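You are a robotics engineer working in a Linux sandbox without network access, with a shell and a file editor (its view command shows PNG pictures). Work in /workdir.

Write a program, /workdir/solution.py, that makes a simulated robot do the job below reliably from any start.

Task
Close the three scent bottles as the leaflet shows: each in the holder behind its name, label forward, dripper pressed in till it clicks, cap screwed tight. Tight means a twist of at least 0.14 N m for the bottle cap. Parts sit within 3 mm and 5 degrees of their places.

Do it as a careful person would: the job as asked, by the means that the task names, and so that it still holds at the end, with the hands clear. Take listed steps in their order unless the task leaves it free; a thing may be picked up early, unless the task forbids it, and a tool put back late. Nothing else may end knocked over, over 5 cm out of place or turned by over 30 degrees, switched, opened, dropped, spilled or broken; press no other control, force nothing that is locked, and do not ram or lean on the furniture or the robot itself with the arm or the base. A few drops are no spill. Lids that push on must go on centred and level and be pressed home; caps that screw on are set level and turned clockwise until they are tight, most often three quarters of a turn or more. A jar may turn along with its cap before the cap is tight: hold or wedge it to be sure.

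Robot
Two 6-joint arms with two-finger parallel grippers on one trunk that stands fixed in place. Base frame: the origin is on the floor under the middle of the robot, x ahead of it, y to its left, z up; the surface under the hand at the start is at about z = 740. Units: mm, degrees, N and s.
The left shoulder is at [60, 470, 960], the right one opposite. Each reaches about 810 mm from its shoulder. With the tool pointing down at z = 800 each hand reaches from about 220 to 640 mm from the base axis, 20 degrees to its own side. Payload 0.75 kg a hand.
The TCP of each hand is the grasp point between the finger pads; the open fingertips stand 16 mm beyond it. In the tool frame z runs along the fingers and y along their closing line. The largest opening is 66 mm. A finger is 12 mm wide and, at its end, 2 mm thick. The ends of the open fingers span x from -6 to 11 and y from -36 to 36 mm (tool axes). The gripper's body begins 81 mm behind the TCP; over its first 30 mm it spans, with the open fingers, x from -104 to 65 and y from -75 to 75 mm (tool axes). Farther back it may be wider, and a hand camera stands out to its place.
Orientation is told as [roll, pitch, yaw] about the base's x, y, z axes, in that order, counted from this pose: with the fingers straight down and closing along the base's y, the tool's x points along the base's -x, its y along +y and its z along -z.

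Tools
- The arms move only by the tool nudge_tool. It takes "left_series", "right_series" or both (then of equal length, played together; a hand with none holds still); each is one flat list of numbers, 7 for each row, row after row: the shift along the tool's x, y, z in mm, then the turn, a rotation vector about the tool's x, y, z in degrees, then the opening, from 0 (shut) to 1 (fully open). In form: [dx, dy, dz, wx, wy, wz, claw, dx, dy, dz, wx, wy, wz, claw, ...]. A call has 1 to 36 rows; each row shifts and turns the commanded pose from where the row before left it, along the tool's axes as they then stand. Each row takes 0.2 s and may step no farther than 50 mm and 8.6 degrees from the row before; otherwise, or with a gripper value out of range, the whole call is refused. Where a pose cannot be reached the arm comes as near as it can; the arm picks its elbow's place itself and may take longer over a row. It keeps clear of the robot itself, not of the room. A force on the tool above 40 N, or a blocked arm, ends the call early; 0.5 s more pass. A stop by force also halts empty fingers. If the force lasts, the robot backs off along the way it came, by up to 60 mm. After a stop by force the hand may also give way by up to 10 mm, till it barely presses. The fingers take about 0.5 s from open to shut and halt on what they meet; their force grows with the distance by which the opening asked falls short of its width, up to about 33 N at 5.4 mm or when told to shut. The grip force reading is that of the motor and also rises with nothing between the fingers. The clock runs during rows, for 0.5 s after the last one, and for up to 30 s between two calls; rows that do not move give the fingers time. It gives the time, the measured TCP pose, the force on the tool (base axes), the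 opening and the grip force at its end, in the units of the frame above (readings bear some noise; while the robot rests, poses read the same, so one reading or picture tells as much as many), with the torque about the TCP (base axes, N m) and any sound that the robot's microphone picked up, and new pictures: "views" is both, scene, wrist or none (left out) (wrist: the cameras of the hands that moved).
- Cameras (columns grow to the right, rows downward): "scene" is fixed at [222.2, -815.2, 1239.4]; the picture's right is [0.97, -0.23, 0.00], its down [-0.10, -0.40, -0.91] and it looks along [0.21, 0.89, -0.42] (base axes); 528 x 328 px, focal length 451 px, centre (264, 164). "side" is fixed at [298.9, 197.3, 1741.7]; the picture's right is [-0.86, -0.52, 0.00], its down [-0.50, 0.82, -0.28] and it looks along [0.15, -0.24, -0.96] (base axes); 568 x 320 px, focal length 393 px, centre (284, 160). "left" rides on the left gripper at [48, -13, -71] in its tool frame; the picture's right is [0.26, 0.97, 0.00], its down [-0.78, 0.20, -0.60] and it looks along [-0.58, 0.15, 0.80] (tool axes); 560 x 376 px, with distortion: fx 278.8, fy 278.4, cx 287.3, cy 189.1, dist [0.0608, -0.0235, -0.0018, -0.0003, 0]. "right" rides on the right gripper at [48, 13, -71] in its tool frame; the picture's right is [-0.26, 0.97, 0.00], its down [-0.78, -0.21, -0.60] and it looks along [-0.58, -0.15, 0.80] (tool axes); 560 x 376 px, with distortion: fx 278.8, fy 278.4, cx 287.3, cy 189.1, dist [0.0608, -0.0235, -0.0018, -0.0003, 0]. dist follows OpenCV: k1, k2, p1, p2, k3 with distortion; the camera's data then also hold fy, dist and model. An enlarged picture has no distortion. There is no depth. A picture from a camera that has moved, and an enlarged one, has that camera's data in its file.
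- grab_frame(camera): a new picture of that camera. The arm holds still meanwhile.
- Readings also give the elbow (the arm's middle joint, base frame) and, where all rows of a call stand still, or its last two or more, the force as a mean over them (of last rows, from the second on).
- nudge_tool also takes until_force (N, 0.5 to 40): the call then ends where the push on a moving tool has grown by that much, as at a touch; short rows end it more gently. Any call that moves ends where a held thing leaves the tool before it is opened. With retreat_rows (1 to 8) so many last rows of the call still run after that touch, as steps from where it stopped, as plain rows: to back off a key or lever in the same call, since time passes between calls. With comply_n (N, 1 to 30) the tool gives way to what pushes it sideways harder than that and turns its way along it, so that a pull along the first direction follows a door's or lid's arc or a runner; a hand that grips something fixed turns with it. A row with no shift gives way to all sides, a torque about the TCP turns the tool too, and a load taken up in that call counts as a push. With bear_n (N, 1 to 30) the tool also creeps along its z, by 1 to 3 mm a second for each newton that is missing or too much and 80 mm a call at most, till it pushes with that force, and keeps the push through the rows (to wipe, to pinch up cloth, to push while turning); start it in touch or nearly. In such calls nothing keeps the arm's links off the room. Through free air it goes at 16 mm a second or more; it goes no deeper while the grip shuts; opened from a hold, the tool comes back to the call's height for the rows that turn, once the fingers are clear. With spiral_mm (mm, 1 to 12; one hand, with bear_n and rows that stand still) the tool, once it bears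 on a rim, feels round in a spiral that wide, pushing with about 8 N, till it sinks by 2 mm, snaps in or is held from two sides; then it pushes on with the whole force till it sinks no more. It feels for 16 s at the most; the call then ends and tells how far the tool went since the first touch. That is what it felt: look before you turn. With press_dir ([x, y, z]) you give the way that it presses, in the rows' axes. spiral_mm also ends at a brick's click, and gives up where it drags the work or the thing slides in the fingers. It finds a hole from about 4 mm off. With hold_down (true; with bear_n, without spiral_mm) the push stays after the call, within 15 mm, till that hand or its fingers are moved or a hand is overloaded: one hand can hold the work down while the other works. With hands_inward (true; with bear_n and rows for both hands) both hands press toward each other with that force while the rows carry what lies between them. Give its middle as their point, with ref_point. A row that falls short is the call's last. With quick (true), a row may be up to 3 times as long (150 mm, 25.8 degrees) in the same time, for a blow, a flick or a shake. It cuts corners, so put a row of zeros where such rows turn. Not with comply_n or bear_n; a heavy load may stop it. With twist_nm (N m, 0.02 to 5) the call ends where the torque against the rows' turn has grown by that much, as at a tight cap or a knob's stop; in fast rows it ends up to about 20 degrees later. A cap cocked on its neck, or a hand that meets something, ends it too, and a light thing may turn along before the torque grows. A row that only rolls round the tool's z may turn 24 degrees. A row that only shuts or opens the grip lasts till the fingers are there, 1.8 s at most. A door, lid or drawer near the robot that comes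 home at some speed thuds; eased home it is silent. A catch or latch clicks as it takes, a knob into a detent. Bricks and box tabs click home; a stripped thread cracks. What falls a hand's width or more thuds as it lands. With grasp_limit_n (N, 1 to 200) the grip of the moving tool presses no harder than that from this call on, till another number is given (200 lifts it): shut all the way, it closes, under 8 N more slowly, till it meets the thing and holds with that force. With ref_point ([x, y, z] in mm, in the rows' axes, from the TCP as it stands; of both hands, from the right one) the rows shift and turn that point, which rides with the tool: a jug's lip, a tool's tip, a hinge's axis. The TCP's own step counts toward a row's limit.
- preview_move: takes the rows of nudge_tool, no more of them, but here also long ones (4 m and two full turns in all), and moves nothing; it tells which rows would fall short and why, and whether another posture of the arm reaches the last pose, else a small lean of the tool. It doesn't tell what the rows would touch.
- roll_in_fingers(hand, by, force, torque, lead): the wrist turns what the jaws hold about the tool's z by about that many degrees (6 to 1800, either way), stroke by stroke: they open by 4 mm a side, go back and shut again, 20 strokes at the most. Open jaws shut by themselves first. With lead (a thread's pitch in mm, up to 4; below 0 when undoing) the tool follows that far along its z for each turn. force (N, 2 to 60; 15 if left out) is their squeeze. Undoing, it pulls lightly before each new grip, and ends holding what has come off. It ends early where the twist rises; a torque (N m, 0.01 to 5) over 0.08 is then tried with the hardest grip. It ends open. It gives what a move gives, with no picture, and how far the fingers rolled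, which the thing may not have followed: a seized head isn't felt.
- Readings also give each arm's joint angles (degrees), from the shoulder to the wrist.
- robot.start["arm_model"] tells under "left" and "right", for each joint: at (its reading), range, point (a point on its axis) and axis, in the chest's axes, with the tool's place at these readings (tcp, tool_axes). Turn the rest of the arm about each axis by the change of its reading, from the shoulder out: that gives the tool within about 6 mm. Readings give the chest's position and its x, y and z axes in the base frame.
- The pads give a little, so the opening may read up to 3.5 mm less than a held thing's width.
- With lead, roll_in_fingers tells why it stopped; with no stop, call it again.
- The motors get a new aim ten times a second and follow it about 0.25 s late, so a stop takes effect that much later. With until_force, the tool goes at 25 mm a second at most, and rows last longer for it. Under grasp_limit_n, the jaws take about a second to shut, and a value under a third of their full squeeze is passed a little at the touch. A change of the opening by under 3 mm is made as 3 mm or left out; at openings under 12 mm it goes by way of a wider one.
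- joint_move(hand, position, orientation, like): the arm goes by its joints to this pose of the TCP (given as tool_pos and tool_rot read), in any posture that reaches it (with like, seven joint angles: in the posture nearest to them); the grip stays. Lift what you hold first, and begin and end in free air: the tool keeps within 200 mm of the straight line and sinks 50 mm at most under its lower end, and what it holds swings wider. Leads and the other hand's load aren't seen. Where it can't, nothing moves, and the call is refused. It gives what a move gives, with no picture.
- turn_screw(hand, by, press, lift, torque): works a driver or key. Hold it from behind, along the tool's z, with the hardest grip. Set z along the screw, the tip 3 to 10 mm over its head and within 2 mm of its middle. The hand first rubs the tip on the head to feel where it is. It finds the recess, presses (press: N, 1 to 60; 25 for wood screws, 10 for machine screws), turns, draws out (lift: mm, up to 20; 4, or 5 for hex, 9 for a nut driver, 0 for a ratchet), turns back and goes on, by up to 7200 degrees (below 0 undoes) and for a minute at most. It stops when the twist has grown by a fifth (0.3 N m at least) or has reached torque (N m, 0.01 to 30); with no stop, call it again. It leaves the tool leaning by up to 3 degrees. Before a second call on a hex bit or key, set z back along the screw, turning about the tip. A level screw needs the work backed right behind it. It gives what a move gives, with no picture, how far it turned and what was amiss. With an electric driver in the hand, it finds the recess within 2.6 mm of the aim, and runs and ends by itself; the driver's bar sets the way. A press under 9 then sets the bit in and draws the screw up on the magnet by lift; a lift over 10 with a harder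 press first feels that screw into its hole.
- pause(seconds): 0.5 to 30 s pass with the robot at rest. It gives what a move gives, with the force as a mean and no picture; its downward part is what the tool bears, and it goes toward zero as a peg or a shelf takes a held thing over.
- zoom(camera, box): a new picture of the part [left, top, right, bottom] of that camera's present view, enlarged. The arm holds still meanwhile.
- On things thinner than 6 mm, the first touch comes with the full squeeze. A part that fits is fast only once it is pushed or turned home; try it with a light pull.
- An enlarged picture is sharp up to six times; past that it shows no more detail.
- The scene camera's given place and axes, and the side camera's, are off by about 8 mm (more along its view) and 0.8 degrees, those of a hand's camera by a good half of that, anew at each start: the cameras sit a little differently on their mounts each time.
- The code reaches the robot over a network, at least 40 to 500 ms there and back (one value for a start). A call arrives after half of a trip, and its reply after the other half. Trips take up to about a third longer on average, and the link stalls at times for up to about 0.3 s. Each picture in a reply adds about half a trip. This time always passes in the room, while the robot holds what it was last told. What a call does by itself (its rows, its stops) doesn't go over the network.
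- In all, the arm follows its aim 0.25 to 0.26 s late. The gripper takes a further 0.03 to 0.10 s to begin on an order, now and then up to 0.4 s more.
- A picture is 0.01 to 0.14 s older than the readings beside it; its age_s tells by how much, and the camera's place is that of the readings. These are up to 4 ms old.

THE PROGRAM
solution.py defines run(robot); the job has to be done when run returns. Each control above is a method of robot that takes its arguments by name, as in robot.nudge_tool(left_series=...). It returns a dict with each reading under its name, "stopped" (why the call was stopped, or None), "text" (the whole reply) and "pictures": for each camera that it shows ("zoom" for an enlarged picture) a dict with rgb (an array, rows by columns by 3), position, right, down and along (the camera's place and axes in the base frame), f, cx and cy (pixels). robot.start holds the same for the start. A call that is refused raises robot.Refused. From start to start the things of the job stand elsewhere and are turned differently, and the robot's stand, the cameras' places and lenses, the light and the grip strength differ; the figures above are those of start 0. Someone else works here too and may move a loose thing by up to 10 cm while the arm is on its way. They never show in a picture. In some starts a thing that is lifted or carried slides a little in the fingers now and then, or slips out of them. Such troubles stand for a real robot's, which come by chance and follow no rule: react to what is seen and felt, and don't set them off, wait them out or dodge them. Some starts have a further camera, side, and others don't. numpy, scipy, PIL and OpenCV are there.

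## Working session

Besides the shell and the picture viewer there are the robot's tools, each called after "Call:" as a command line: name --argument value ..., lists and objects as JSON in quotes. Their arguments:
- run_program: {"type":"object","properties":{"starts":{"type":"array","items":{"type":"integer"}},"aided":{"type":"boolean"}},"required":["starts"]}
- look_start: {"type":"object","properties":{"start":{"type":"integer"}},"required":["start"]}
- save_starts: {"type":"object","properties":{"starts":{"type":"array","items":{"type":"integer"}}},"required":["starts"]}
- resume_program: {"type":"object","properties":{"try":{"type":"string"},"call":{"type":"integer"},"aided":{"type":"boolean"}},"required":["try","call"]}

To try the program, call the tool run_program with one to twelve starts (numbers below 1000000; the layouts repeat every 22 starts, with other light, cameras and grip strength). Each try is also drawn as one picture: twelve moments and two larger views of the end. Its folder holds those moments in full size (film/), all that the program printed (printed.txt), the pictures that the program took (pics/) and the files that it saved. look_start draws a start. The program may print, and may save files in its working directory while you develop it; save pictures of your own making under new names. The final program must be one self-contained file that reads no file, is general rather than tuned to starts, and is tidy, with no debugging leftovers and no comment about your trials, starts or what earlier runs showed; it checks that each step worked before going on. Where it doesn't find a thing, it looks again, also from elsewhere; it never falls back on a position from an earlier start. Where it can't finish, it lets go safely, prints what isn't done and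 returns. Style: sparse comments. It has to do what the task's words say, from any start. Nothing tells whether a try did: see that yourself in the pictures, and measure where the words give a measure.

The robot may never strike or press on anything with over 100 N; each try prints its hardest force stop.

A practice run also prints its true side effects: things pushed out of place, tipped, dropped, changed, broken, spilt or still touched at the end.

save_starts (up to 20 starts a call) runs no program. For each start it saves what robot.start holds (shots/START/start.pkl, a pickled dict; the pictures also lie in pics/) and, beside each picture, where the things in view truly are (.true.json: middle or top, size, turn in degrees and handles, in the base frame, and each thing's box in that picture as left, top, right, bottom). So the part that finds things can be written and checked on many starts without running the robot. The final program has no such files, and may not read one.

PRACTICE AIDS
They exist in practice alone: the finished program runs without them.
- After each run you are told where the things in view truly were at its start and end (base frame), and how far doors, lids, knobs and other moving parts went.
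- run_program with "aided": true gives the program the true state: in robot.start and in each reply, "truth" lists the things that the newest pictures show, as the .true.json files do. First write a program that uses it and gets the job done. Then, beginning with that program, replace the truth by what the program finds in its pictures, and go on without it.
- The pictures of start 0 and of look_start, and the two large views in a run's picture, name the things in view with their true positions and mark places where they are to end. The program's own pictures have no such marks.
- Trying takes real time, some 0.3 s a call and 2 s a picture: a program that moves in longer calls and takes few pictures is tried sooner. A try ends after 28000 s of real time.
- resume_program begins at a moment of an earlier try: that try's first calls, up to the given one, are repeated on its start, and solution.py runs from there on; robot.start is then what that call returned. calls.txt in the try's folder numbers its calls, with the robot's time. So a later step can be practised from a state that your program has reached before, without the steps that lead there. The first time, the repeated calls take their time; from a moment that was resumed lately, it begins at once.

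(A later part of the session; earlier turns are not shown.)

```bash
cd /workdir && cat src/a_base.py src/b_shapes.py src/c_view.py
```

```text
"""Seat three scent bottles in their holder, press in the drippers and screw on the caps."""
import itertools
import re
from collections import namedtuple
from contextlib import suppress

import cv2
import numpy as np
from scipy import ndimage
from scipy.optimize import least_squares
from scipy.spatial import ConvexHull
from scipy.spatial.transform import Rotation

TABLE = 740.0
UP = np.array([0.0, 0.0, 1.0])
TOOL_DOWN = np.diag([-1.0, 1.0, -1.0])
SCENTS = ("spearmint", "eucalyptus", "rosemary")


class Trouble(Exception):
    """A step did not work out."""


# ---------------------------------------------------------------- geometry

def vec(*values):
    return np.array(values, float)


def norm(v):
    return np.linalg.norm(v, axis=-1)


def unit(v):
    return v / np.maximum(norm(v), 1e-9)[..., None]


def wrap(angle, period=360.0):
    return (angle + period / 2) % period - period / 2


def turn(degrees):
    return Rotation.from_rotvec(degrees, degrees=True).as_matrix()


def turn_of(matrix):
    return Rotation.from_matrix(matrix).as_rotvec(degrees=True)


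def ramp(x, zero, one):
    return np.clip((x - zero) / (one - zero), 0, 1)


def eased(n):
    return 0.5 - 0.5 * np.cos(np.linspace(0, np.pi, n + 1)[1:])


def heading_of(v):
    return np.degrees(np.arctan2(v[..., 1], v[..., 0]))


def tool_axes(heading, tilt):
    """Fingers leaning by tilt from straight down towards heading, their closing line level."""
    heading, tilt = np.broadcast_arrays(heading, tilt)
    angles = np.stack([-tilt, heading], -1).reshape(-1, 2)
    return (Rotation.from_euler("yz", angles, degrees=True).as_matrix() @ TOOL_DOWN).reshape(heading.shape + (3, 3))


class Pose:
    def __init__(self, R=np.eye(3), p=(0, 0, 0)):
        self.R, self.p = np.array(R, float), np.array(p, float)

    def __matmul__(self, other):
        return Pose(self.R @ other.R, self.R @ other.p + self.p)

    def __call__(self, points):
        return points @ self.R.T + self.p

    def inv(self):
        return Pose(self.R.T, -self.p @ self.R)

    def shifted(self, shift):
        return Pose(self.R, self.p + shift)

    def turned(self, degrees, pivot):
        Q = turn(degrees)
        return Pose(Q @ self.R, Q @ (self.p - pivot) + pivot)

    @property
    def yaw(self):
        return float(heading_of(np.cross(self.R[:, 1], UP)))

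    @property
    def lean(self):
        return float(np.degrees(np.arccos(np.clip(self.R[2, 2], -1, 1))))


def standing(x, y, z=TABLE, yaw=0.0):
    return Pose(turn(UP * yaw), (x, y, z))


# ---------------------------------------------------------------- shapes

DARK, AMBER, PALE = vec(-0.7, -0.7, 0), vec(-0.2, -0.9, -0.4), vec(-0.3, 0.1, 1.0)
TAG_COLOURS = (vec(-1, 1, 0), vec(-1, 0, 1), vec(1, -1.2, 0))


def ring(radius, z, n=40):
    a = np.arange(n) * 2 * np.pi / n
    return np.c_[radius * np.cos(a), radius * np.sin(a), np.full(n, z)]


def lathe(*profile):
    return np.vstack([ring(radius, z) for radius, z in profile])


def box(x, y, z):
    return np.array(list(itertools.product(x, y, z)), float)


def rounded_box(half, height, r):
    ball = unit(np.array([v for v in itertools.product((0, 0.5, 1), repeat=3) if max(v) == 1]))
    corner = ball * r + vec(half - r, half - r, height / 2 - r)
    return np.vstack([corner * s for s in box((-1, 1), (-1, 1), (-1, 1))]) + UP * height / 2


def rectangle_mark(centre, u, v, colour, step=4.0):
    """Edge samples of a flat patch with half sides u and v, seen from the side of u x v."""
    points, outward = [], []
    for a, b in ((u, v), (-u, v), (v, u), (-v, u)):
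        along = np.linspace(2.5 - norm(b), norm(b) - 2.5, int(2 * norm(b) / step))
        points += [centre + a + s * unit(b) for s in along]
        outward += [unit(a)] * len(along)
    return np.array(points), np.array(outward), unit(np.cross(u, v)), colour


def circle_mark(radius, z, colour):
    return ring(radius, z, 28), ring(1, 0, 28), UP, colour


class Shape:
    """Convex parts that make the outline, and flat marks on the surface."""

    def __init__(self, parts, colour=None, marks=()):
        self.parts, self.colour, self.marks = parts, colour, list(marks)
        self.points = np.vstack(parts)
        self.planes = [np.unique(ConvexHull(part).equations.round(3), axis=0) for part in parts]
        self.middle = (self.points.min(0) + self.points.max(0)) / 2
        self.height = self.points[:, 2].max()


HOLDER_HEIGHT, POCKET_PITCH, POCKET_HALF, TAG_AHEAD = 30.0, 72.0, 20.8, 37.0
POCKET_FLOOR, BOTTLE_HEIGHT, DRIPPER_HOME, CAP_LOOSE, CAP_TIGHT, THREAD_PITCH = 8.5, 96.0, 84.0, 88.8, 81.3, 4.0


def holder_shape(order):
    marks = []
    for slot, scent in enumerate(order):
        y = (1 - slot) * POCKET_PITCH
        marks.append(rectangle_mark(vec(-TAG_AHEAD, y, HOLDER_HEIGHT + 0.3), vec(11.05, 0, 0), vec(0, 33, 0),
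                                    TAG_COLOURS[scent]))
        marks.append(rectangle_mark(vec(0, y, HOLDER_HEIGHT), vec(POCKET_HALF, 0, 0), vec(0, POCKET_HALF, 0), DARK))
    return Shape([box((-52, 34), (-108, 108), (0, HOLDER_HEIGHT))], marks=marks)


def bottle_shape(scent=None):
    """The label is on the -x face."""
    marks = [circle_mark(7.5, BOTTLE_HEIGHT, DARK)]
    if scent is not None:
        marks.append(rectangle_mark(vec(-20.1, 0, 47.7), vec(0, 0, 20), vec(0, 16, 0), LABEL_COLOURS[scent]))
    parts = [rounded_box(20, 74, 4), lathe((18, 74), (10.7, 80)),
             lathe((10.7, 80), (11.2, 84), (11.2, 94), (10.7, BOTTLE_HEIGHT))]
    return Shape(parts, AMBER, marks)


LABEL_COLOURS = (vec(-0.5, 1, 0), vec(-0.5, 0, 1), vec(1, 0, 0))
CAP = Shape([lathe((15.2, 0), (15.2, 28.7), (14.1, 29.8))], DARK)
DRIPPER = Shape([lathe((6.2, 0), (7.2, 1.5), (7.2, 12)), lathe((10.4, 12), (10.4, 18)), lathe((4.1, 18), (2.8, 24))], PALE)
FINGER_EDGES = np.array([[[8.5, 1.7, 16], [14.9, 14.3, -14]], [[8.5, 0, 16], [-1.5, 0, 16]],
                         [[-1.5, 0, 16], [-11.2, 2.5, -14]]])
FINGER = np.array([[8.5, 0, 16], [-1.5, 0, 16], [8.5, 1.7, 16], [-1.5, 1.7, 16], [14.9, 14.3, -14], [-11.2, 14.3, -14],
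                   [22.5, 3.5, -50], [-23, 5.5, -50], [22.5, 26, -50], [-23, 26, -50]])
FINGER_ROOT = box(np.linspace(-25, 25, 6), (4, 26), (-50, -58, -66, -74, -81))


def finger_parts(opening):
    return [(part + vec(0, opening / 2, 0)) * vec(1, side, 1) for side in (-1, 1) for part in (FINGER, FINGER_ROOT)]


def block(x, y, z, step=14.0):
    """Points on the surface of a box."""
    points = box(*[np.linspace(a, b, int(abs(b - a) / step) + 2) for a, b in (x, y, z)])
    return points[((points == points.min(0)) | (points == points.max(0))).any(1)]


HAND_BODY = np.vstack([block((-18, 18), (-76, 76), (-104, -80)), block((24, 66), (-26, 26), (-100, -70)),
                       block((-105, -30), (-28, 28), (-126, -92), 20), block((-36, 36), (-36, 36), (-235, -125), 30)])


def hand_points(opening):
    edges = [(0, 4), (2, 4), (1, 5), (3, 5), (4, 8), (5, 9), (0, 6), (1, 7), (0, 1), (8, 9)]
    points = np.vstack([np.linspace(FINGER[a], FINGER[b], 5) for a, b in edges] + [FINGER_ROOT[::3]])
    return np.vstack([(points + vec(0, opening / 2, 0)) * vec(1, side, 1) for side in (-1, 1)] + [HAND_BODY])


class Body:
    """A shape at a pose; slack is the doubt in its turn (degrees) and place (mm), about its pivot and along axes."""

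    def __init__(self, shape, pose, slack=(0,) * 6, pivot=None, axes=np.eye(3)):
        self.shape, self.pose, self.slack, self.axes = shape, pose, np.array(slack, float), axes
        self.pivot = shape.middle if pivot is None else pivot
        self.match, self.seen = 0.0, 0

    def solids(self):
        return [self.pose(part) for part in self.shape.parts]

    @property
    def centre(self):
        return self.pose(self.shape.middle)

    def loosen(self, slack, pivot=None, axes=np.eye(3)):
        self.slack, self.axes = np.array(slack, float), axes
        self.pivot = self.shape.middle if pivot is None else pivot

    def covers(self, point, margin):
        local = self.pose.inv()(vec(point[0], point[1], self.centre[2]))
        return bool((np.abs(local - self.shape.middle) < np.ptp(self.shape.points, axis=0) / 2 + margin).all())

    def surroundings(self, margin):
        return self.pose(box(*zip(self.shape.points.min(0) - margin, self.shape.points.max(0) + margin)))


SHAPES = {"bottle": bottle_shape(), "dripper": DRIPPER, "cap": CAP}
LEANS = {"bottle": (0, 90), "dripper": (0, 73, 142, 180), "cap": (0, 90, 180)}


def resting(kind, place, heading=0.0, lean=0.0):
    """The pose of a part on the table, its middle above a place and its top leaning towards a heading."""
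    shape, R = SHAPES[kind], turn(UP * heading) @ turn(vec(0, lean, 0))
    return Pose(R, (*(place[:2] - R[:2] @ shape.middle), TABLE - (shape.points @ R[2]).min()))


class Part(Body):
    """A bottle, dripper or cap; slot is the pocket it has gone to, home that it is fast there."""

    def __init__(self, kind, pose):
        super().__init__(SHAPES[kind], pose)
        self.kind, self.slot, self.home, self.pushes = kind, None, False, 0
        self.scent, self.faces, self.doubtful = None, np.zeros((4, 4)), False

    @property
    def upright(self):
        return self.pose.lean < 12

    @property
    def sided(self):
        """Whether it looks different when turned about the vertical."""
        return self.kind == "bottle" or 12 < self.pose.lean < 168

# ---------------------------------------------------------------- pictures and model fitting

def camera_pose(picture):
    axes = np.array([picture["right"], picture["down"], picture["along"]]).T
    return Pose(Rotation.from_matrix(axes).as_matrix(), picture["position"])


def sample(image, uv, border=0.0):
    flat = np.ascontiguousarray(uv, np.float32).reshape(-1, 2)
    size = len(flat)
    grid = np.pad(flat, ((0, -size % 512 + 512), (0, 0))).reshape(-1, 512, 2)
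    out = cv2.remap(image, grid, None, cv2.INTER_LINEAR, borderValue=(border,) * 3)
    return out.reshape(-1, *image.shape[2:])[:size].reshape(uv.shape[:-1] + image.shape[2:])


def depth_inside(polygon, points):
    """How far the points lie inside a convex polygon; negative outside."""
    side = unit(np.roll(polygon, -1, 0) - polygon)
    inward = np.c_[-side[:, 1], side[:, 0]]
    return (points @ inward.T - (polygon * inward).sum(1)).min(1)


class View:
    """A picture with its camera's pose; screens are solids, such as fingers, that spoil edges."""

    def __init__(self, picture, pose=None, slack=(0,) * 6, screens=()):
        self.rgb = np.asarray(picture["rgb"])
        self.image = cv2.GaussianBlur(self.rgb.astype(np.float32), (0, 0), 0.7)
        self.focal = vec(picture["f"], picture.get("fy") or picture["f"])
        self.centre = vec(picture["cx"], picture["cy"])
        self.size = vec(self.rgb.shape[1], self.rgb.shape[0])
        dist = picture.get("dist")
        self.dist = None if dist is None else np.array(dist, float)
        self.pose = pose or camera_pose(picture)
        self.slack, self.screens = np.array(slack, float), list(screens)

    def flat(self, points):
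        local = (points - self.pose.p) @ self.pose.R
        return local[..., :2] / np.maximum(local[..., 2:], 1e-3)

    def depth(self, points):
        return (points - self.pose.p) @ self.pose.R[:, 2]

    def pixel(self, xy):
        xy = np.clip(xy, -30, 30)
        if self.dist is not None:
            k1, k2, p1, p2 = self.dist[:4]
            x, y = np.clip(xy[..., 0], -2, 2), np.clip(xy[..., 1], -2, 2)
            r2 = np.minimum(x * x + y * y, 2.2)
            xy = xy * (1 + k1 * r2 + k2 * r2 * r2)[..., None] + np.stack(
                [2 * p1 * x * y + p2 * (r2 + 2 * x * x), p1 * (r2 + 2 * y * y) + 2 * p2 * x * y], -1)
        return xy * self.focal + self.centre

    def project(self, points):
        return self.pixel(self.flat(points))

    def within(self, uv, margin=2.0):
        return ((uv >= margin) & (uv <= self.size - 1 - margin)).all(-1)

    def hull(self, points):
        """The outline of a convex solid, and the points that make it."""
        points = points[self.depth(points) > 3]
        if len(points) < 4:
            return None, None
        xy = self.flat(points)
        index = cv2.convexHull((xy * 1000).astype(np.float32), returnPoints=False)[:, 0]
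        index = index[norm(xy[index] - xy[np.roll(index, 1)]) > 1e-6]
        return (xy[index], points[index]) if len(index) > 2 else (None, None)

    def covers(self, bodies):
        """All that may hide an edge: outline, the planes that face the camera, and owner."""
        found = [(self.hull(solid)[0], np.zeros((0, 4)), None) for solid in self.screens]
        for body in bodies:
            for solid, planes in zip(body.solids(), body.shape.planes):
                normals = planes[:, :3] @ body.pose.R.T
                planes = np.c_[normals, planes[:, 3] - normals @ body.pose.p]
                found.append((self.hull(solid)[0], planes[planes @ np.r_[self.pose.p, 1] > 0], body))
        return [cover for cover in found if cover[0] is not None]

    def mask(self, solids, grow=2):
        out = np.zeros(self.rgb.shape[:2], np.uint8)
        for solid in solids:
            polygon, _ = self.hull(solid)
            if polygon is not None:
                dense = polygon[:, None] + np.linspace(0, 1, 8)[:-1, None] * (np.roll(polygon, -1, 0) - polygon)[:, None]
                cv2.fillPoly(out, [np.round(self.pixel(dense.reshape(-1, 2))).astype(np.int32)], 1)
        return cv2.dilate(out, np.ones((2 * grow + 1,) * 2, np.uint8)) > 0


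def outline_samples(view, body, covers, spacing=5.0):
    """Visible edge samples of a body: points, outward directions in the picture, colour weights."""
    hulls = [view.hull(solid) for solid in body.solids()]
    if any(polygon is None for polygon, _ in hulls):
        return None
    margin = 1.5 / view.focal[0]
    points, outward, colours = [np.zeros((0, 3))], [np.zeros((0, 2))], [np.zeros((0, 3))]
    for k, (polygon, corners) in enumerate(hulls if body.shape.colour is not None else ()):
        side = np.roll(polygon, -1, 0) - polygon
        ends = np.cumsum(norm(side)) * view.focal[0]
        at = np.linspace(0, ends[-1], int(np.clip(ends[-1] / spacing, 12, 140)), endpoint=False)
        i = np.searchsorted(ends, at, side="right")
        share = 1 - (ends[i] - at) / (norm(side)[i] * view.focal[0])
        found = corners[i] + share[:, None] * (np.roll(corners, -1, 0)[i] - corners[i])
        keep = np.ones(len(found), bool)
        for other, _ in hulls[:k] + hulls[k + 1:]:
            keep &= depth_inside(other, view.flat(found)) < -margin
        points.append(found[keep])
        outward.append(unit(side[i][keep])[:, ::-1] * vec(1, -1))
        colours.append(np.tile(body.shape.colour, (keep.sum(), 1)))
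    for where, out, facing, colour in body.shape.marks:
        where, out, facing = body.pose(where), out @ body.pose.R.T, body.pose.R @ facing
        if unit(view.pose.p - where.mean(0)) @ facing > 0.22:
            xy = view.flat(where)
            across = unit(view.flat(where + 0.2 * np.cross(out, facing)) - xy)[:, ::-1] * vec(1, -1)
            points.append(where)
            outward.append(across * np.sign(((view.flat(where + 0.2 * out) - xy) * across).sum(1))[:, None])
            colours.append(np.tile(colour, (len(where), 1)))
    points, outward, colours = np.vstack(points), np.vstack(outward), np.vstack(colours)
    xy = view.flat(points)
    keep = view.within(view.pixel(xy), 4)
    for polygon, planes, owner in covers:
        if owner is not body and keep.any():
            keep &= (depth_inside(polygon, xy) < -2.5 * margin) | (points @ planes[:, :3].T + planes[:, 3] > 0).any(1)
    return (points[keep], outward[keep], colours[keep]) if keep.sum() > 3 else None


def find_edges(view, uv, outward, colours, reach):
    """Offsets along the normals to the best colour step, and how clear each step is."""
    steps = np.arange(-np.ceil(reach) - 1.5, np.ceil(reach) + 1.6, 0.5)
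    tangent = outward[:, ::-1] * vec(1, -1)
    grid = (uv[:, None, None] + steps[:, None, None] * outward[:, None, None]
            + vec(-1.2, 0, 1.2)[:, None] * tangent[:, None, None])
    profile = sample(view.image, np.clip(grid, 0, view.size - 1)).mean(2)
    change = (profile[:, :-3] - profile[:, 3:]) / (profile.mean((1, 2)) + 25)[:, None, None]
    score = np.maximum((change * colours[:, None]).sum(2), 0.35 * norm(change))
    at = (steps[:-3] + steps[3:]) / 2
    peak = np.zeros(score.shape, bool)
    peak[:, 1:-1] = (score[:, 1:-1] >= score[:, :-2]) & (score[:, 1:-1] > score[:, 2:])
    worth = np.where(peak, np.sqrt(score) * np.exp(-0.4 * (at / reach) ** 2), 0)
    rows, i = np.arange(len(uv)), np.clip(worth.argmax(1), 1, len(at) - 2)
    before, best, after = score[rows, i - 1], score[rows, i], score[rows, i + 1]
    offset = at[i] + 0.25 * np.clip((before - after) / np.minimum(before - 2 * best + after, -1e-6), -1, 1)
    return offset, np.where(peak[rows, i], np.clip((best - 0.02) / 0.06, 0, 1), 0)


def edge_rows(view, points, outward):
    """Change of the edge offsets for a shift of the points, in pixels for each mm."""
    uv = view.project(points)
    return np.stack([((view.project(points + 0.1 * axis) - uv) * outward).sum(1) * 10 for axis in np.eye(3)], 1)


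def adjust(views, bodies, reaches=(4, 2.5, 1.5, 1, 1), blockers=()):
    """Move bodies and cameras, each within its slack, till the models lie on the pictures' edges."""
    items = list(bodies) + list(views)
    anchor = bodies[0].pose(bodies[0].pivot)
    slack = np.concatenate([item.slack for item in items])
    axes = [body.axes for body in bodies] + [np.eye(3)] * len(views)
    free = slack > 0
    moved = np.zeros(len(slack))
    for reach in reaches:
        pivots = [body.pose(body.pivot) for body in bodies] + [anchor] * len(views)
        rows, offsets, weights, scales, owners = [], [], [], [], []
        for v, view in enumerate(views, len(bodies)):
            covers = view.covers([*bodies, *blockers])
            for b, body in enumerate(bodies):
                found = outline_samples(view, body, covers)
                if found is None:
                    continue
                points, outward, colours = found
                zoom = view.focal[0] / np.median(view.depth(points))
                offset, clear = find_edges(view, view.project(points), outward, colours, np.clip(reach * zoom, 2, 30))
                shift = edge_rows(view, points, outward)
                row = np.zeros((len(points), len(slack)))
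                for k, sign in ((b, 1), (v, -1)):
                    swing = np.radians(np.cross(points - pivots[k], shift))
                    row[:, 6 * k:6 * k + 6] = sign * np.c_[swing @ axes[k], shift @ axes[k]]
                rows.append(row[:, free])
                offsets.append(offset)
                weights.append(clear)
                scales.append(np.full(len(points), 0.35 + 0.1 * zoom))
                owners.append(np.full(len(points), b))
        for body in bodies:
            body.match, body.seen = 0.0, 0
        if not rows:
            return
        A, r, clear, scale, owner = (np.concatenate(x) for x in (rows, offsets, weights, scales, owners))
        step = np.zeros(len(slack))
        rest = r
        for soft in max(reach, 1) * vec(2, 1.5, 1, 0.8, 0.7, 0.6) if free.any() else ():
            w = 0.25 * clear / scale ** 2 / (1 + (rest / (scale * soft * 1.5)) ** 2) ** 1.5
            prior = slack[free] ** -2
            step[free] = np.linalg.solve((A.T * w) @ A + np.diag(prior), (A.T * w) @ r - prior * moved[free])
            rest = r - A @ step[free]
        moved += step
        for k, item in enumerate(items):
            twist, shift = step[6 * k:6 * k + 6].reshape(2, 3) @ axes[k].T
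            item.pose = item.pose.turned(twist, pivots[k]).shifted(shift)
        good = (np.abs(rest) < 2 * scale) * clear
        for b, body in enumerate(bodies):
            body.seen = int((owner == b).sum())
            body.match = float(good[owner == b].mean()) if body.seen else 0.0




def best_fit(views, body, starts, reaches, blockers=(), enough=0.88):
    """Fit a body from where it is thought to be and, unless that matches well, from other starting poses too."""
    expected, fits = body.pose, []
    for k, start in enumerate([expected, *starts]):
        body.pose = start
        adjust(views, [body], reaches[2:] if k == 0 else reaches, blockers)
        change = norm(body.pose(body.pivot) - expected(body.pivot)) + norm(turn_of(body.pose.R @ expected.R.T))
        fits.append((body.match - 0.08 * ramp(change, 1, 8), body.pose, body.match, body.seen))
        if k == 0 and body.match > enough:
            break
    _, body.pose, body.match, body.seen = max(fits, key=lambda fit: fit[0])
```

```bash
cd /workdir && cat src/d_arm.py src/e_calib.py
```

```text
# ---------------------------------------------------------------- arms

JOINTS = [0, 1, 3, 4, 5, 6]
STIFFNESS = np.radians(vec(43, 265, 227, 10, 37, 10))
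WRIST_TO_TCP, UPPER_ARM, UPPER_ARM_BEND, FOREARM, MAX_OPENING = 200.0, 305.8, 11.23, 300.0, 66.0
TRAVEL_HEIGHT, TOUCH_FORCE = 905.0, 8.5

# How far a joint's command lies from the joint while it turns backwards, and forwards; refined as the arm moves.
LAGS = vec((-0.17, -3.0, -0.84, -0.24, -0.23, -0.22), (0.17, -0.3, -0.07, 0.24, 0.2, 0.22))
LAG_SPREAD = vec(0.12, 1.0, 0.35, 0.2, 0.2, 0.2)
ERROR_SLACK = np.r_[[2.5] * 6, 0.1, 0.15, 0.3, 0.7, 0.7, 0.3, [5.0] * 3, [0.6] * 3, [8.0] * 3, [0.8] * 3]


class Arm:
    """One arm. Poses are true ones; error holds what calibration found between them and the readings."""

    def __init__(self, robot, side):
        self.robot, self.side, self.sign = robot, side, 1 if side == "left" else -1
        start = robot.start
        model = start["arm_model"][side]
        chest = Pose(np.array(start["chest axes"]).T, start["chest position"])
        self.zero = np.array(model["at"])[JOINTS]
        self.pivots = chest(np.array(model["point"])[JOINTS])
        self.axes = unit(np.array(model["axis"])[JOINTS] @ chest.R.T)
        self.crosses = np.array([np.cross(np.eye(3), axis) for axis in self.axes])
        self.home = chest @ Pose(Rotation.from_matrix(np.array(model["tool_axes"]).T).as_matrix(), model["tcp"])
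        self.first_picture = start["pictures"][side]
        self.mount = self.home.inv() @ camera_pose(self.first_picture)
        self.set_error(np.zeros(len(ERROR_SLACK)))
        self.lags = LAGS.copy()
        self.q, self.held, self.grasp, self.clicked = self.zero.copy(), None, None, False
        self.read(start)
        self.command, self.aim = self.q.copy(), self.chain(self.q)[0]
        self.claw, self.lost_aim = min(self.opening / MAX_OPENING, 1.0), True

    # kinematics

    def set_error(self, error):
        self.error = error
        self.base = Pose().turned(error[9:12], self.pivots[1]).shifted(error[12:15])
        self.camera = Pose(turn(error[15:18]) @ self.mount.R, self.mount.p + error[18:21])
        self.shoulder = self.base(self.pivots[1])

    def chain(self, q):
        """The tool's pose as the readings have it, with each joint's pivot and axis."""
        angle = np.radians(q - self.zero)[:, None, None]
        turns = np.eye(3) + np.sin(angle) * self.crosses + (1 - np.cos(angle)) * (self.crosses @ self.crosses)
        R, p = np.eye(3), np.zeros(3)
        pivots, axes = np.empty((6, 3)), np.empty((6, 3))
        for j in range(6):
            pivots[j], axes[j] = R @ self.pivots[j] + p, R @ self.axes[j]
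            R = R @ turns[j]
            p = pivots[j] - R @ self.pivots[j]
        return Pose(R @ self.home.R, R @ self.home.p + p), pivots, axes

    def jacobian(self, q):
        tool, pivots, axes = self.chain(q)
        return np.vstack([np.cross(axes, tool.p - pivots).T, axes.T])

    def weight_torques(self, q):
        tool, pivots, axes = self.chain(q)
        centres = np.array([(pivots[1] + 2 * pivots[2]) / 3, (pivots[2] + pivots[4]) / 2, (pivots[4] + tool.p) / 2])
        return vec(*[np.cross((centres[k:] - pivots[j]).sum(0), -0.008 * UP) @ axes[j]
                     for k, j in enumerate((1, 2, 4))])

    def forward(self, q, torques=None):
        true = q + self.error[:6]
        true[[1, 2, 4]] += self.error[6:9] * (self.weight_torques(q) if torques is None else torques)
        return self.base @ self.chain(true)[0] @ Pose(p=self.error[21:24])

    def solve(self, pose, q, forward=None):
        q = np.array(q, float)
        for _ in range(25):
            now = (forward or self.forward)(q)
            miss = np.r_[(pose.p - now.p) / 200, np.radians(turn_of(pose.R @ now.R.T))]
            if np.abs(miss).max() < 3e-5:
                return q
            J = self.jacobian(q) / vec(200, 200, 200, 1, 1, 1)[:, None]
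            step = np.degrees(np.linalg.solve(J.T @ J + 1e-5 * np.eye(6), J.T @ miss))
            q += step * min(1, 15 / np.abs(step).max())
        raise Trouble(f"the {self.side} arm cannot reach {pose.p.round()}")

    def posture(self, p, R):
        """Joint angles, elbow up and wrist bent down, for tool poses; also the wrist's distance from the shoulder."""
        wrist = p - WRIST_TO_TCP * R[..., 2] - self.shoulder
        span = norm(wrist)
        reach = np.clip(span, 50, UPPER_ARM + FOREARM - 1)
        azimuth, drop = heading_of(wrist), np.degrees(np.arccos(wrist[..., 2] / span))
        upper = drop - np.degrees(np.arccos((reach ** 2 + UPPER_ARM ** 2 - FOREARM ** 2) / (2 * reach * UPPER_ARM)))
        fore = drop + np.degrees(np.arccos((reach ** 2 + FOREARM ** 2 - UPPER_ARM ** 2) / (2 * reach * FOREARM)))
        W = np.swapaxes(tool_axes(azimuth, 180 - fore), -1, -2) @ R
        roll, spin = heading_of(W[..., 2]), np.degrees(np.arctan2(W[..., 2, 1], -W[..., 2, 0]))
        pitch = np.degrees(np.arccos(np.clip(W[..., 2, 2], -1, 1)))
        shoulder = upper - UPPER_ARM_BEND
        q = np.stack([-self.sign * azimuth, shoulder, fore - shoulder, -self.sign * roll, pitch, -self.sign * spin], -1)
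        return q - self.error[:6], span

    def strain(self, p, R):
        """How awkward tool poses are for the arm: 0 at ease, infinite out of its range."""
        q, span = self.posture(p, R)
        limits = ((span, 535, 597), (span, 300, 230), (q[..., 1], 62, 69.5), (np.abs(q[..., 3]), 50, 100),
                  (q[..., 4], 40, 7), (q[..., 4], 100, 122), (np.abs(q[..., 5]), 90, 168))
        shares = np.array([ramp(value, easy, limit) for value, easy, limit in limits])
        return np.where(shares.max(0) < 1, (2 * shares ** 2 + 4 * shares ** 6).sum(0), np.inf)

    # readings and rows

    def read(self, reply):
        self.reply = reply
        angles = reply[self.side + "_tool_rot"]
        told = Pose(Rotation.from_euler("xyz", angles, degrees=True).as_matrix() @ TOOL_DOWN, reply[self.side + "_tool_pos"])
        q = np.array(reply[self.side + "_joint angles"])[JOINTS]
        J = self.jacobian(q) / vec(1, 1, 1, 0.004, 0.004, 0.004)[:, None]
        now = self.chain(q)[0]
        miss = np.r_[told.p - now.p, np.radians(turn_of(told.R @ now.R.T)) / 0.004]
        self.q = q + np.degrees(np.linalg.solve(J.T @ J + 4e3 * np.eye(6), J.T @ miss))
        self.opening, self.grip = reply[self.side + "_opening"], reply[self.side + "_finger_force"]
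        self.force = np.array(reply[self.side + "_wrist_force"], float)
        for sound in re.findall("snap|click|pop", str(reply.get("heard"))):
            self.clicked = sound != "pop"
        self.torque = np.array(reply[self.side + "_wrist_torque"], float)

    @property
    def pose(self):
        return self.forward(self.q)

    @property
    def attitude(self):
        """Heading and tilt of the tool."""
        R = self.pose.R
        heading = self.pose.yaw
        return heading, float(np.degrees(np.arctan2(R[:, 2] @ turn(UP * heading)[:, 0], -R[2, 2])))

    def call(self, control, **arguments):
        try:
            return getattr(self.robot, control)(**arguments)
        except self.robot.Refused as refusal:
            raise Trouble(f"{control} was refused: {refusal}") from refusal

    def send(self, commands, still=0, **options):
        """Play joint commands as rows, one or more for each. Returns why the call stopped, or None."""
        if self.lost_aim:
            self.regain_aim()
        rows, aims = [], []
        aim = self.aim
        for command in commands:
            target = self.chain(command)[0]
            shift, twist = target.p - aim.p, turn_of(aim.R.T @ target.R)
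            n = int(max(norm(shift) / 45, norm(twist) / 8)) + 1
            for _ in range(n):
                rows.append([*(aim.R.T @ shift / n), *(twist / n), self.claw])
                aim = Pose(aim.R @ turn(twist / n), aim.p + shift / n)
                aims.append((aim, command))
        rows += [[0] * 6 + [self.claw]] * still
        aims += [(aim, commands[-1] if len(commands) else self.command)] * still
        for i in range(0, len(rows), 36):
            series = [float(x) for row in rows[i:i + 36] for x in row]
            self.read(self.call("nudge_tool", **{self.side + "_series": series}, **options))
            self.aim, self.command = aims[min(i + 36, len(rows)) - 1]
            if self.reply["stopped"] or "out of reach" in self.reply["text"]:
                self.command, self.aim, self.lost_aim = self.q.copy(), self.chain(self.q)[0], True
                return self.reply["stopped"] or ("out of reach" if i + 36 < len(rows) else None)
        return None

    def regain_aim(self):
        """Make the commanded pose a known one again: one that holds the arm where it is."""
        command = self.q + self.band(self.q).mean(0)
        aim = self.chain(command)[0]
        angles = Rotation.from_matrix(aim.R @ TOOL_DOWN).as_euler("xyz", degrees=True)
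        with suppress(Trouble):
            self.read(self.call("joint_move", hand=self.side, position=aim.p.tolist(), orientation=angles.tolist(),
                                like=list(self.reply[self.side + "_joint angles"])))
            self.command, self.aim, self.lost_aim = command, aim, False

    def band(self, q):
        """The lowest and highest commands, counted from the joints, at which friction holds them still."""
        load = 1.5 if self.held and self.held.kind == "bottle" else 0.0
        return self.lags * vec(1, self.weight_torques(q)[0] / 9, 1, 1, 1, 1) + self.give(q, UP * load)

    def give(self, q, force=(0, 0, 0), torque=(0, 0, 0)):
        """The joint offsets that make the tool exert this force and torque."""
        return self.jacobian(q).T @ np.r_[np.array(force) / 1000, torque] / STIFFNESS

    def follow(self, poses, force=(0, 0, 0), learn=True, **options):
        """Go through the poses, a row each, leading every joint by its friction lag."""
        if self.lost_aim:
            self.regain_aim()
        path = [self.q]
        for pose in poses:
            path.append(self.solve(pose, path[-1]))
        lead, commands = self.command - self.q, []
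        for before, q in zip(path, path[1:]):
            low, high = self.band(q)
            lead = np.clip(lead, low, high)
            lead += (np.where(q > before, high, low) - lead) * np.clip(np.abs(q - before) / 0.06, 0, 1)
            commands.append(q + lead + self.give(q, force))
        stopped = self.send(commands, **options)
        if learn and not self.lost_aim and len(path) > 3:
            way = vec(-1, 1)[:, None]
            moved = (way * (path[-1] - path[-4]) > 0.15) & (way * (self.q - path[0]) > 1)
            lags = self.lags + 0.25 * moved * (self.command - self.q - self.band(self.q))
            self.lags = np.clip(lags, LAGS - LAG_SPREAD, LAGS + LAG_SPREAD)
        return stopped

    def miss(self, target, point=(0, 0, 0)):
        now, point = self.pose, np.array(point, float)
        return target(point) - now(point), turn_of(target.R @ now.R.T)

    def correct(self, target, point=(0, 0, 0), gain=(0.8, 0.8, 0.6)):
        """One step of feedback towards a pose close by."""
        if self.lost_aim:
            self.regain_aim()
        now = self.pose
        shift, twist = self.miss(target, point)
        twist = 0.5 * twist * np.clip(1 - 0.4 / (norm(twist) + 1e-6), 0, 1)
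        step = self.solve(now.turned(twist, now(np.array(point, float))).shifted(shift * gain), self.q) - self.q
        way = np.sign(step)
        command = self.command + step
        slack = way * (self.q + np.choose(step > 0, self.band(self.q)) - command)
        if abs(step[0]) > 0.012:
            command[0] += way[0] * max(slack[0] + abs(step[0]) - 0.035, 0)
        if abs(step[1]) > 0.09:
            command[1] += way[1] * np.clip(slack[1] - 0.3, 0, 0.7)
        self.check(self.send([command]))

    def settle(self, target, point=(0, 0, 0), level=0.4, height=1.5, degrees=1.0, tries=14):
        for attempt in range(tries):
            shift, twist = self.miss(target, point)
            allowed = 1 + attempt / tries
            if norm(shift[:2]) < level * allowed and abs(shift[2]) < height * allowed and norm(twist) < degrees * allowed:
                note("settled", attempt, shift, twist)
                return True
            if self.force[2] > 14:
                raise Trouble(f"the {self.side} hand has met something")
            self.correct(target, point)
        note("unsettled", shift, twist)
        return False

    def check(self, stopped):
        if stopped:
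            raise Trouble(f"the {self.side} arm was stopped: {stopped}")

    def line(self, target, speed=30.0, start=None):
        """Poses on the straight way to a target, easing in and out."""
        start = start or self.pose
        shift, twist = target.p - start.p, turn_of(target.R @ start.R.T)
        n = int(1.5 * max(norm(shift) / speed, 4 * norm(twist) / speed)) + 2
        return [Pose(turn(twist * s) @ start.R, start.p + shift * s) for s in eased(n)]

    def move(self, target, speed=30.0):
        self.check(self.follow(self.line(target, speed)))

    def lift(self, target, speed=8.0):
        """Move up to a pose, and on till the arm no longer hangs below it."""
        self.move(target, speed)
        for _ in range(6):
            if self.miss(target)[0][2] < 3.5:
                break
            note("short", self.miss(target)[0])
            self.correct(target, gain=(0.5, 0.5, 1))

    def lower(self, target, point, entry=0.0, until=-6.0, tolerance=0.35):
        """Creep down the vertical through a pose till the tool bears on something, or is until above the pose.

        It waits just above the entry till it is in line. Returns how far above the pose it ends."""
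        before, waits = np.inf, 0
        for _ in range(90):
            shift = self.miss(target, point)[0]
            gap = -shift[2]
            trace(shift, self.force[2])
            if gap < until + 0.7 or (before - gap < 0.35 and self.force[2] > TOUCH_FORCE):
                break
            step = 3.0 if gap < entry - 3 else np.clip(gap - max(entry + 2, until), 1.3, 3)
            if -0.2 < gap - entry < 3 and norm(shift[:2]) > tolerance * (1 + waits / 8):
                step, waits = 0.5 * (gap - entry - 2), waits + 1
            before = gap
            self.correct(target.shifted(UP * (gap - step)), point, (0.8, 0.8, 1))
        note("lower", traced())
        return gap

    def relax(self, push):
        """Stay in place with the motors pushing down by this much."""
        return self.send([self.q + self.band(self.q).mean(0) + self.give(self.q, -UP * push)])

    def route(self, start, target, speed=35.0):
        """Poses from start to target: the tip goes straight and the wrist's joints turn evenly."""
        (q0, _), (q1, _) = self.posture(start.p, start.R), self.posture(target.p, target.R)
        q0, q1 = self.solve(start, q0), self.solve(target, q1)
        n = int(1.5 * max(norm(target.p - start.p), 4 * np.abs(q1 - q0).max()) / speed) + 2
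        poses = []
        for s in eased(n)[:-1]:
            q, p = q0 + s * (q1 - q0), start.p + s * (target.p - start.p)
            for _ in range(4):
                R = self.forward(q).R
                pose = self.pulled_in(Pose(R, p), 595)
                q[:3] = self.posture(pose.p, R)[0][:3]
            poses.append(pose)
        return poses + [target]

    def raised(self, pose, height):
        return self.pulled_in(pose.shifted(UP * max(height - pose.p[2], 0)), 598)

    def travel(self, target, height=TRAVEL_HEIGHT):
        """Take the hand up, over everything and down to a pose."""
        if self.pose.p[2] < height - 12:
            self.move(self.raised(self.pose, height), 15)
            self.regain_aim()
        over = self.raised(target, height)
        down = self.line(target, 20, over) if target.p[2] < height else []
        self.check(self.follow(self.route(self.pose, over, 40) + down))

    def pulled_in(self, pose, span):
        """The pose, drawn level towards the shoulder as far as needed to bring the wrist within a span."""
        wrist = pose.p - WRIST_TO_TCP * pose.R[:, 2] - self.shoulder
        excess = norm(wrist[:2]) - np.sqrt(max(span ** 2 - wrist[2] ** 2, 1))
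        return pose.shifted(-max(excess, 0) * unit(wrist * vec(1, 1, 0)))

    def set_opening(self, millimetres, **options):
        claw = float(np.clip(millimetres / MAX_OPENING, 0, 1))
        if abs(claw - self.claw) > 0.01 or abs(self.opening - millimetres) > 3:
            self.claw = claw
            self.send([], still=2, **options)

    # pictures

    def finger_solids(self):
        pose = self.pose
        return [pose(part) for part in finger_parts(self.opening)]

    def snap(self, region=None):
        """A picture of the hand's camera; enlarged to the given points, if any."""
        self.read(self.robot.pause(seconds=0.5))
        pose = self.pose @ self.camera
        if region is None:
            picture = self.call("grab_frame", camera=self.side)["pictures"][self.side]
        else:
            whole = View(self.first_picture, pose)
            uv = np.clip(whole.project(region), 0, whole.size)
            half = np.maximum((uv.max(0) - uv.min(0)) / 2, whole.size / 10)
            centre = np.clip((uv.max(0) + uv.min(0)) / 2, half, whole.size - half)
            frame = [int(round(x)) for x in (*(centre - half), *(centre + half))]
            picture = self.call("zoom", camera=self.side, box=frame)["pictures"]["zoom"]
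        view = View(picture, pose, screens=self.finger_solids())
        view.arm, view.q, view.opening = self, self.q, self.opening
        return view


# ---------------------------------------------------------------- calibration on the holder

def plane_grid(x, y, z, step):
    X, Y = np.meshgrid(np.arange(x[0], x[1], step), np.arange(y[0], y[1], step), indexing="ij")
    return np.stack([X, Y, np.full(X.shape, float(z))], -1)


def tag_masks(image):
    r, g, b = np.moveaxis(image / (image.sum(-1, keepdims=True) + 30), -1, 0)
    return [(g - r > 0.04) & (g - b > 0.04), (b - r > 0.08) & (b - g > 0.01), (r - g > 0.2) & (g - b < 0.09)]


def spot_holder(view, orders, x=(350, 700), y=(-330, 280), yaws=range(-20, 21, 4)):
    """Search for the row of three name tags. Returns score, colour order, pose and apparent scale."""
    grid = plane_grid(x, y, TABLE + HOLDER_HEIGHT, 2.0)
    masks = [mask.astype(np.float32) for mask in tag_masks(sample(view.image, view.project(grid)))]
    dx, dy = np.meshgrid(np.arange(-20, 21) * 2.0, np.arange(-24, 25) * 2.0, indexing="ij")
    best = (0.0, None, None, 1.0)
    for yaw, scale in itertools.product(yaws, (0.9, 1.0, 1.1)):
        R = turn(UP * yaw)
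        across, along = np.abs(dx * R[0, 0] + dy * R[1, 0]) / scale, np.abs(dx * R[0, 1] + dy * R[1, 1]) / scale
        inside, near = (across < 11) & (along < 33), (across < 18) & (along < 40)
        kernel = (np.where(inside, 1, -1.0 * near) / inside.sum()).astype(np.float32)
        fits = [np.clip(cv2.filter2D(mask, -1, kernel, borderType=cv2.BORDER_CONSTANT), -0.2, 1) for mask in masks]
        pitch = np.round(R[:2, 1] * POCKET_PITCH * scale / 2).astype(int)
        for order in orders:
            score = sum(np.roll(fits[scent], pitch * (slot - 1), (0, 1)) for slot, scent in enumerate(order))
            if score.max() > best[0]:
                tag = grid[np.unravel_index(score.argmax(), score.shape)]
                best = (float(score.max()), order, Pose(R, tag + R @ vec(TAG_AHEAD, 0, -HOLDER_HEIGHT)), scale)
    return best


def fit_fingers(views):
    """Where the open fingertips are in the camera's own axes, from pictures with changing background."""
    arm, opening = views[0].arm, views[0].opening
    view = View(arm.first_picture, arm.mount)
    view.image = np.mean([v.image for v in views], 0)
    share = np.linspace(0.12, 0.88, 12)[:, None]
    lines = [(edge + vec(0, opening / 2, 0)) * vec(1, side, 1) for side in (-1, 1) for edge in FINGER_EDGES]
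    points = np.vstack([a + share * (b - a) for a, b in lines])
    ahead = points + np.repeat([unit(b - a) for a, b in lines], len(share), 0)
    inside = np.repeat([vec(2, side * (opening / 2 + 2), 0) for side in (-1, 1)], 3 * len(share), 0)

    def outward():
        normal = unit(view.project(ahead) - view.project(points))[:, ::-1] * vec(1, -1)
        return normal * np.sign(((view.project(points) - view.project(inside)) * normal).sum(1))[:, None]

    def place(x):
        view.pose = Pose(turn(x[:3]) @ arm.mount.R, arm.mount.p + x[3:])

    grey = cv2.GaussianBlur(np.log(view.image[..., 0] + 20), (0, 0), 1.5)
    shifts = box(np.arange(-20, 21, 1.5), np.arange(-14, 15, 1.0), np.arange(-22, 23, 1.5))
    uv, normal = view.project(points[::2] - shifts[:, None]), outward()[::2]
    contrast = np.minimum(sample(grey, uv + 3 * normal) - sample(grey, uv - 3 * normal), 0.6).mean(1)
    x = np.r_[0, 0, 0, shifts[contrast.argmax()]]
    for reach in (6, 4, 3, 2):
        place(x)
        uv, normal = view.project(points), outward()
        offset, clear = find_edges(view, uv, normal, np.tile(DARK, (len(uv), 1)), reach)

        def residual(x):
            place(x)
            return np.r_[(((view.project(points) - uv) * normal).sum(1) - offset) * clear, 1.5 * x[:3]]

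        x = least_squares(residual, x, loss="soft_l1", f_scale=0.3).x
    place(x)
    tips = np.array([[3.5, -opening / 2, 16], [3.5, opening / 2, 16]])
    return tips, view.pose.inv()(tips), view.pose


def guess_camera(view, holder, order):
    """A first guess of a camera's pose from the name tags in its picture, or None."""
    x, y = holder.pose.p[:2]
    score, _, seen, scale = spot_holder(view, [order], (x - 140, x + 70), (y - 200, y + 200),
                                        holder.pose.yaw + np.arange(-9, 10, 3))
    if score < 0.9:
        return None
    top, local = UP * HOLDER_HEIGHT, seen.inv() @ view.pose
    return holder.pose @ Pose(local.R, top + (local.p - top) / scale)


def locate_camera(wide, close, pose, mount, holder):
    """The camera's pose in the holder's axes, from a wide and an enlarged picture; None if it is unclear."""
    for view, reaches in ((wide, (6, 5, 4)), (wide, (3, 2, 1.5)), (close, (2, 1.5, 1, 0.7))):
        view.pose, view.slack = pose, vec(5, 5, 5, 20, 20, 20)
        view.screens = [(pose @ mount.inv())(part) for part in finger_parts(view.opening)]
        adjust([view], [holder], reaches)
        pose = view.pose
    return holder.pose.inv() @ pose if holder.match > 0.55 and holder.seen > 110 else None


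def calibrate(arms, sights, fingers, holder):
    """Fit both arms' errors, and the holder's place, to camera poses measured against the holder."""
    n = len(ERROR_SLACK)
    centre = UP * HOLDER_HEIGHT
    torques = [view.arm.weight_torques(view.q) for view, _ in sights]

    def residual(x):
        placed = standing(x[0], x[1], TABLE, x[2]).inv()
        out = []
        for k, arm in enumerate(arms):
            arm.set_error(x[3 + k * n:3 + (k + 1) * n])
            tips, measured, _ = fingers[arm.side]
            out += [arm.error / ERROR_SLACK, (arm.camera.inv()(tips) - measured).ravel() / 0.2]
        for (view, measured), torque in zip(sights, torques):
            camera = placed @ view.arm.forward(view.q, torque) @ view.arm.camera
            out += [(camera.inv()(centre) - measured.inv()(centre)) / 0.4, turn_of(camera.R @ measured.R.T) / 0.12]
        return np.concatenate(out)

    x = np.r_[holder.pose.p[:2], holder.pose.yaw, np.concatenate([arm.error for arm in arms])]
    scale, weights = np.r_[5, 5, 1, ERROR_SLACK, ERROR_SLACK], np.ones(len(residual(x)))
    for soft in (1e3, 1e3, 12, 6, 4, 3, 3, 3):
        now = residual(x)
        weights[-6 * len(sights):] = 1 / np.sqrt(1 + (now[-6 * len(sights):] / soft) ** 2)
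        slopes = np.array([(residual(x + 0.01 * step) - now) / 0.01 for step in np.diag(scale)])
        x = x - scale * np.linalg.lstsq((slopes * weights).T, now * weights, rcond=None)[0]
    misses = residual(x)[-6 * len(sights):].reshape(-1, 6)
    holder.pose = standing(x[0], x[1], TABLE, x[2])
    return np.sqrt((misses ** 2).mean(1))
```

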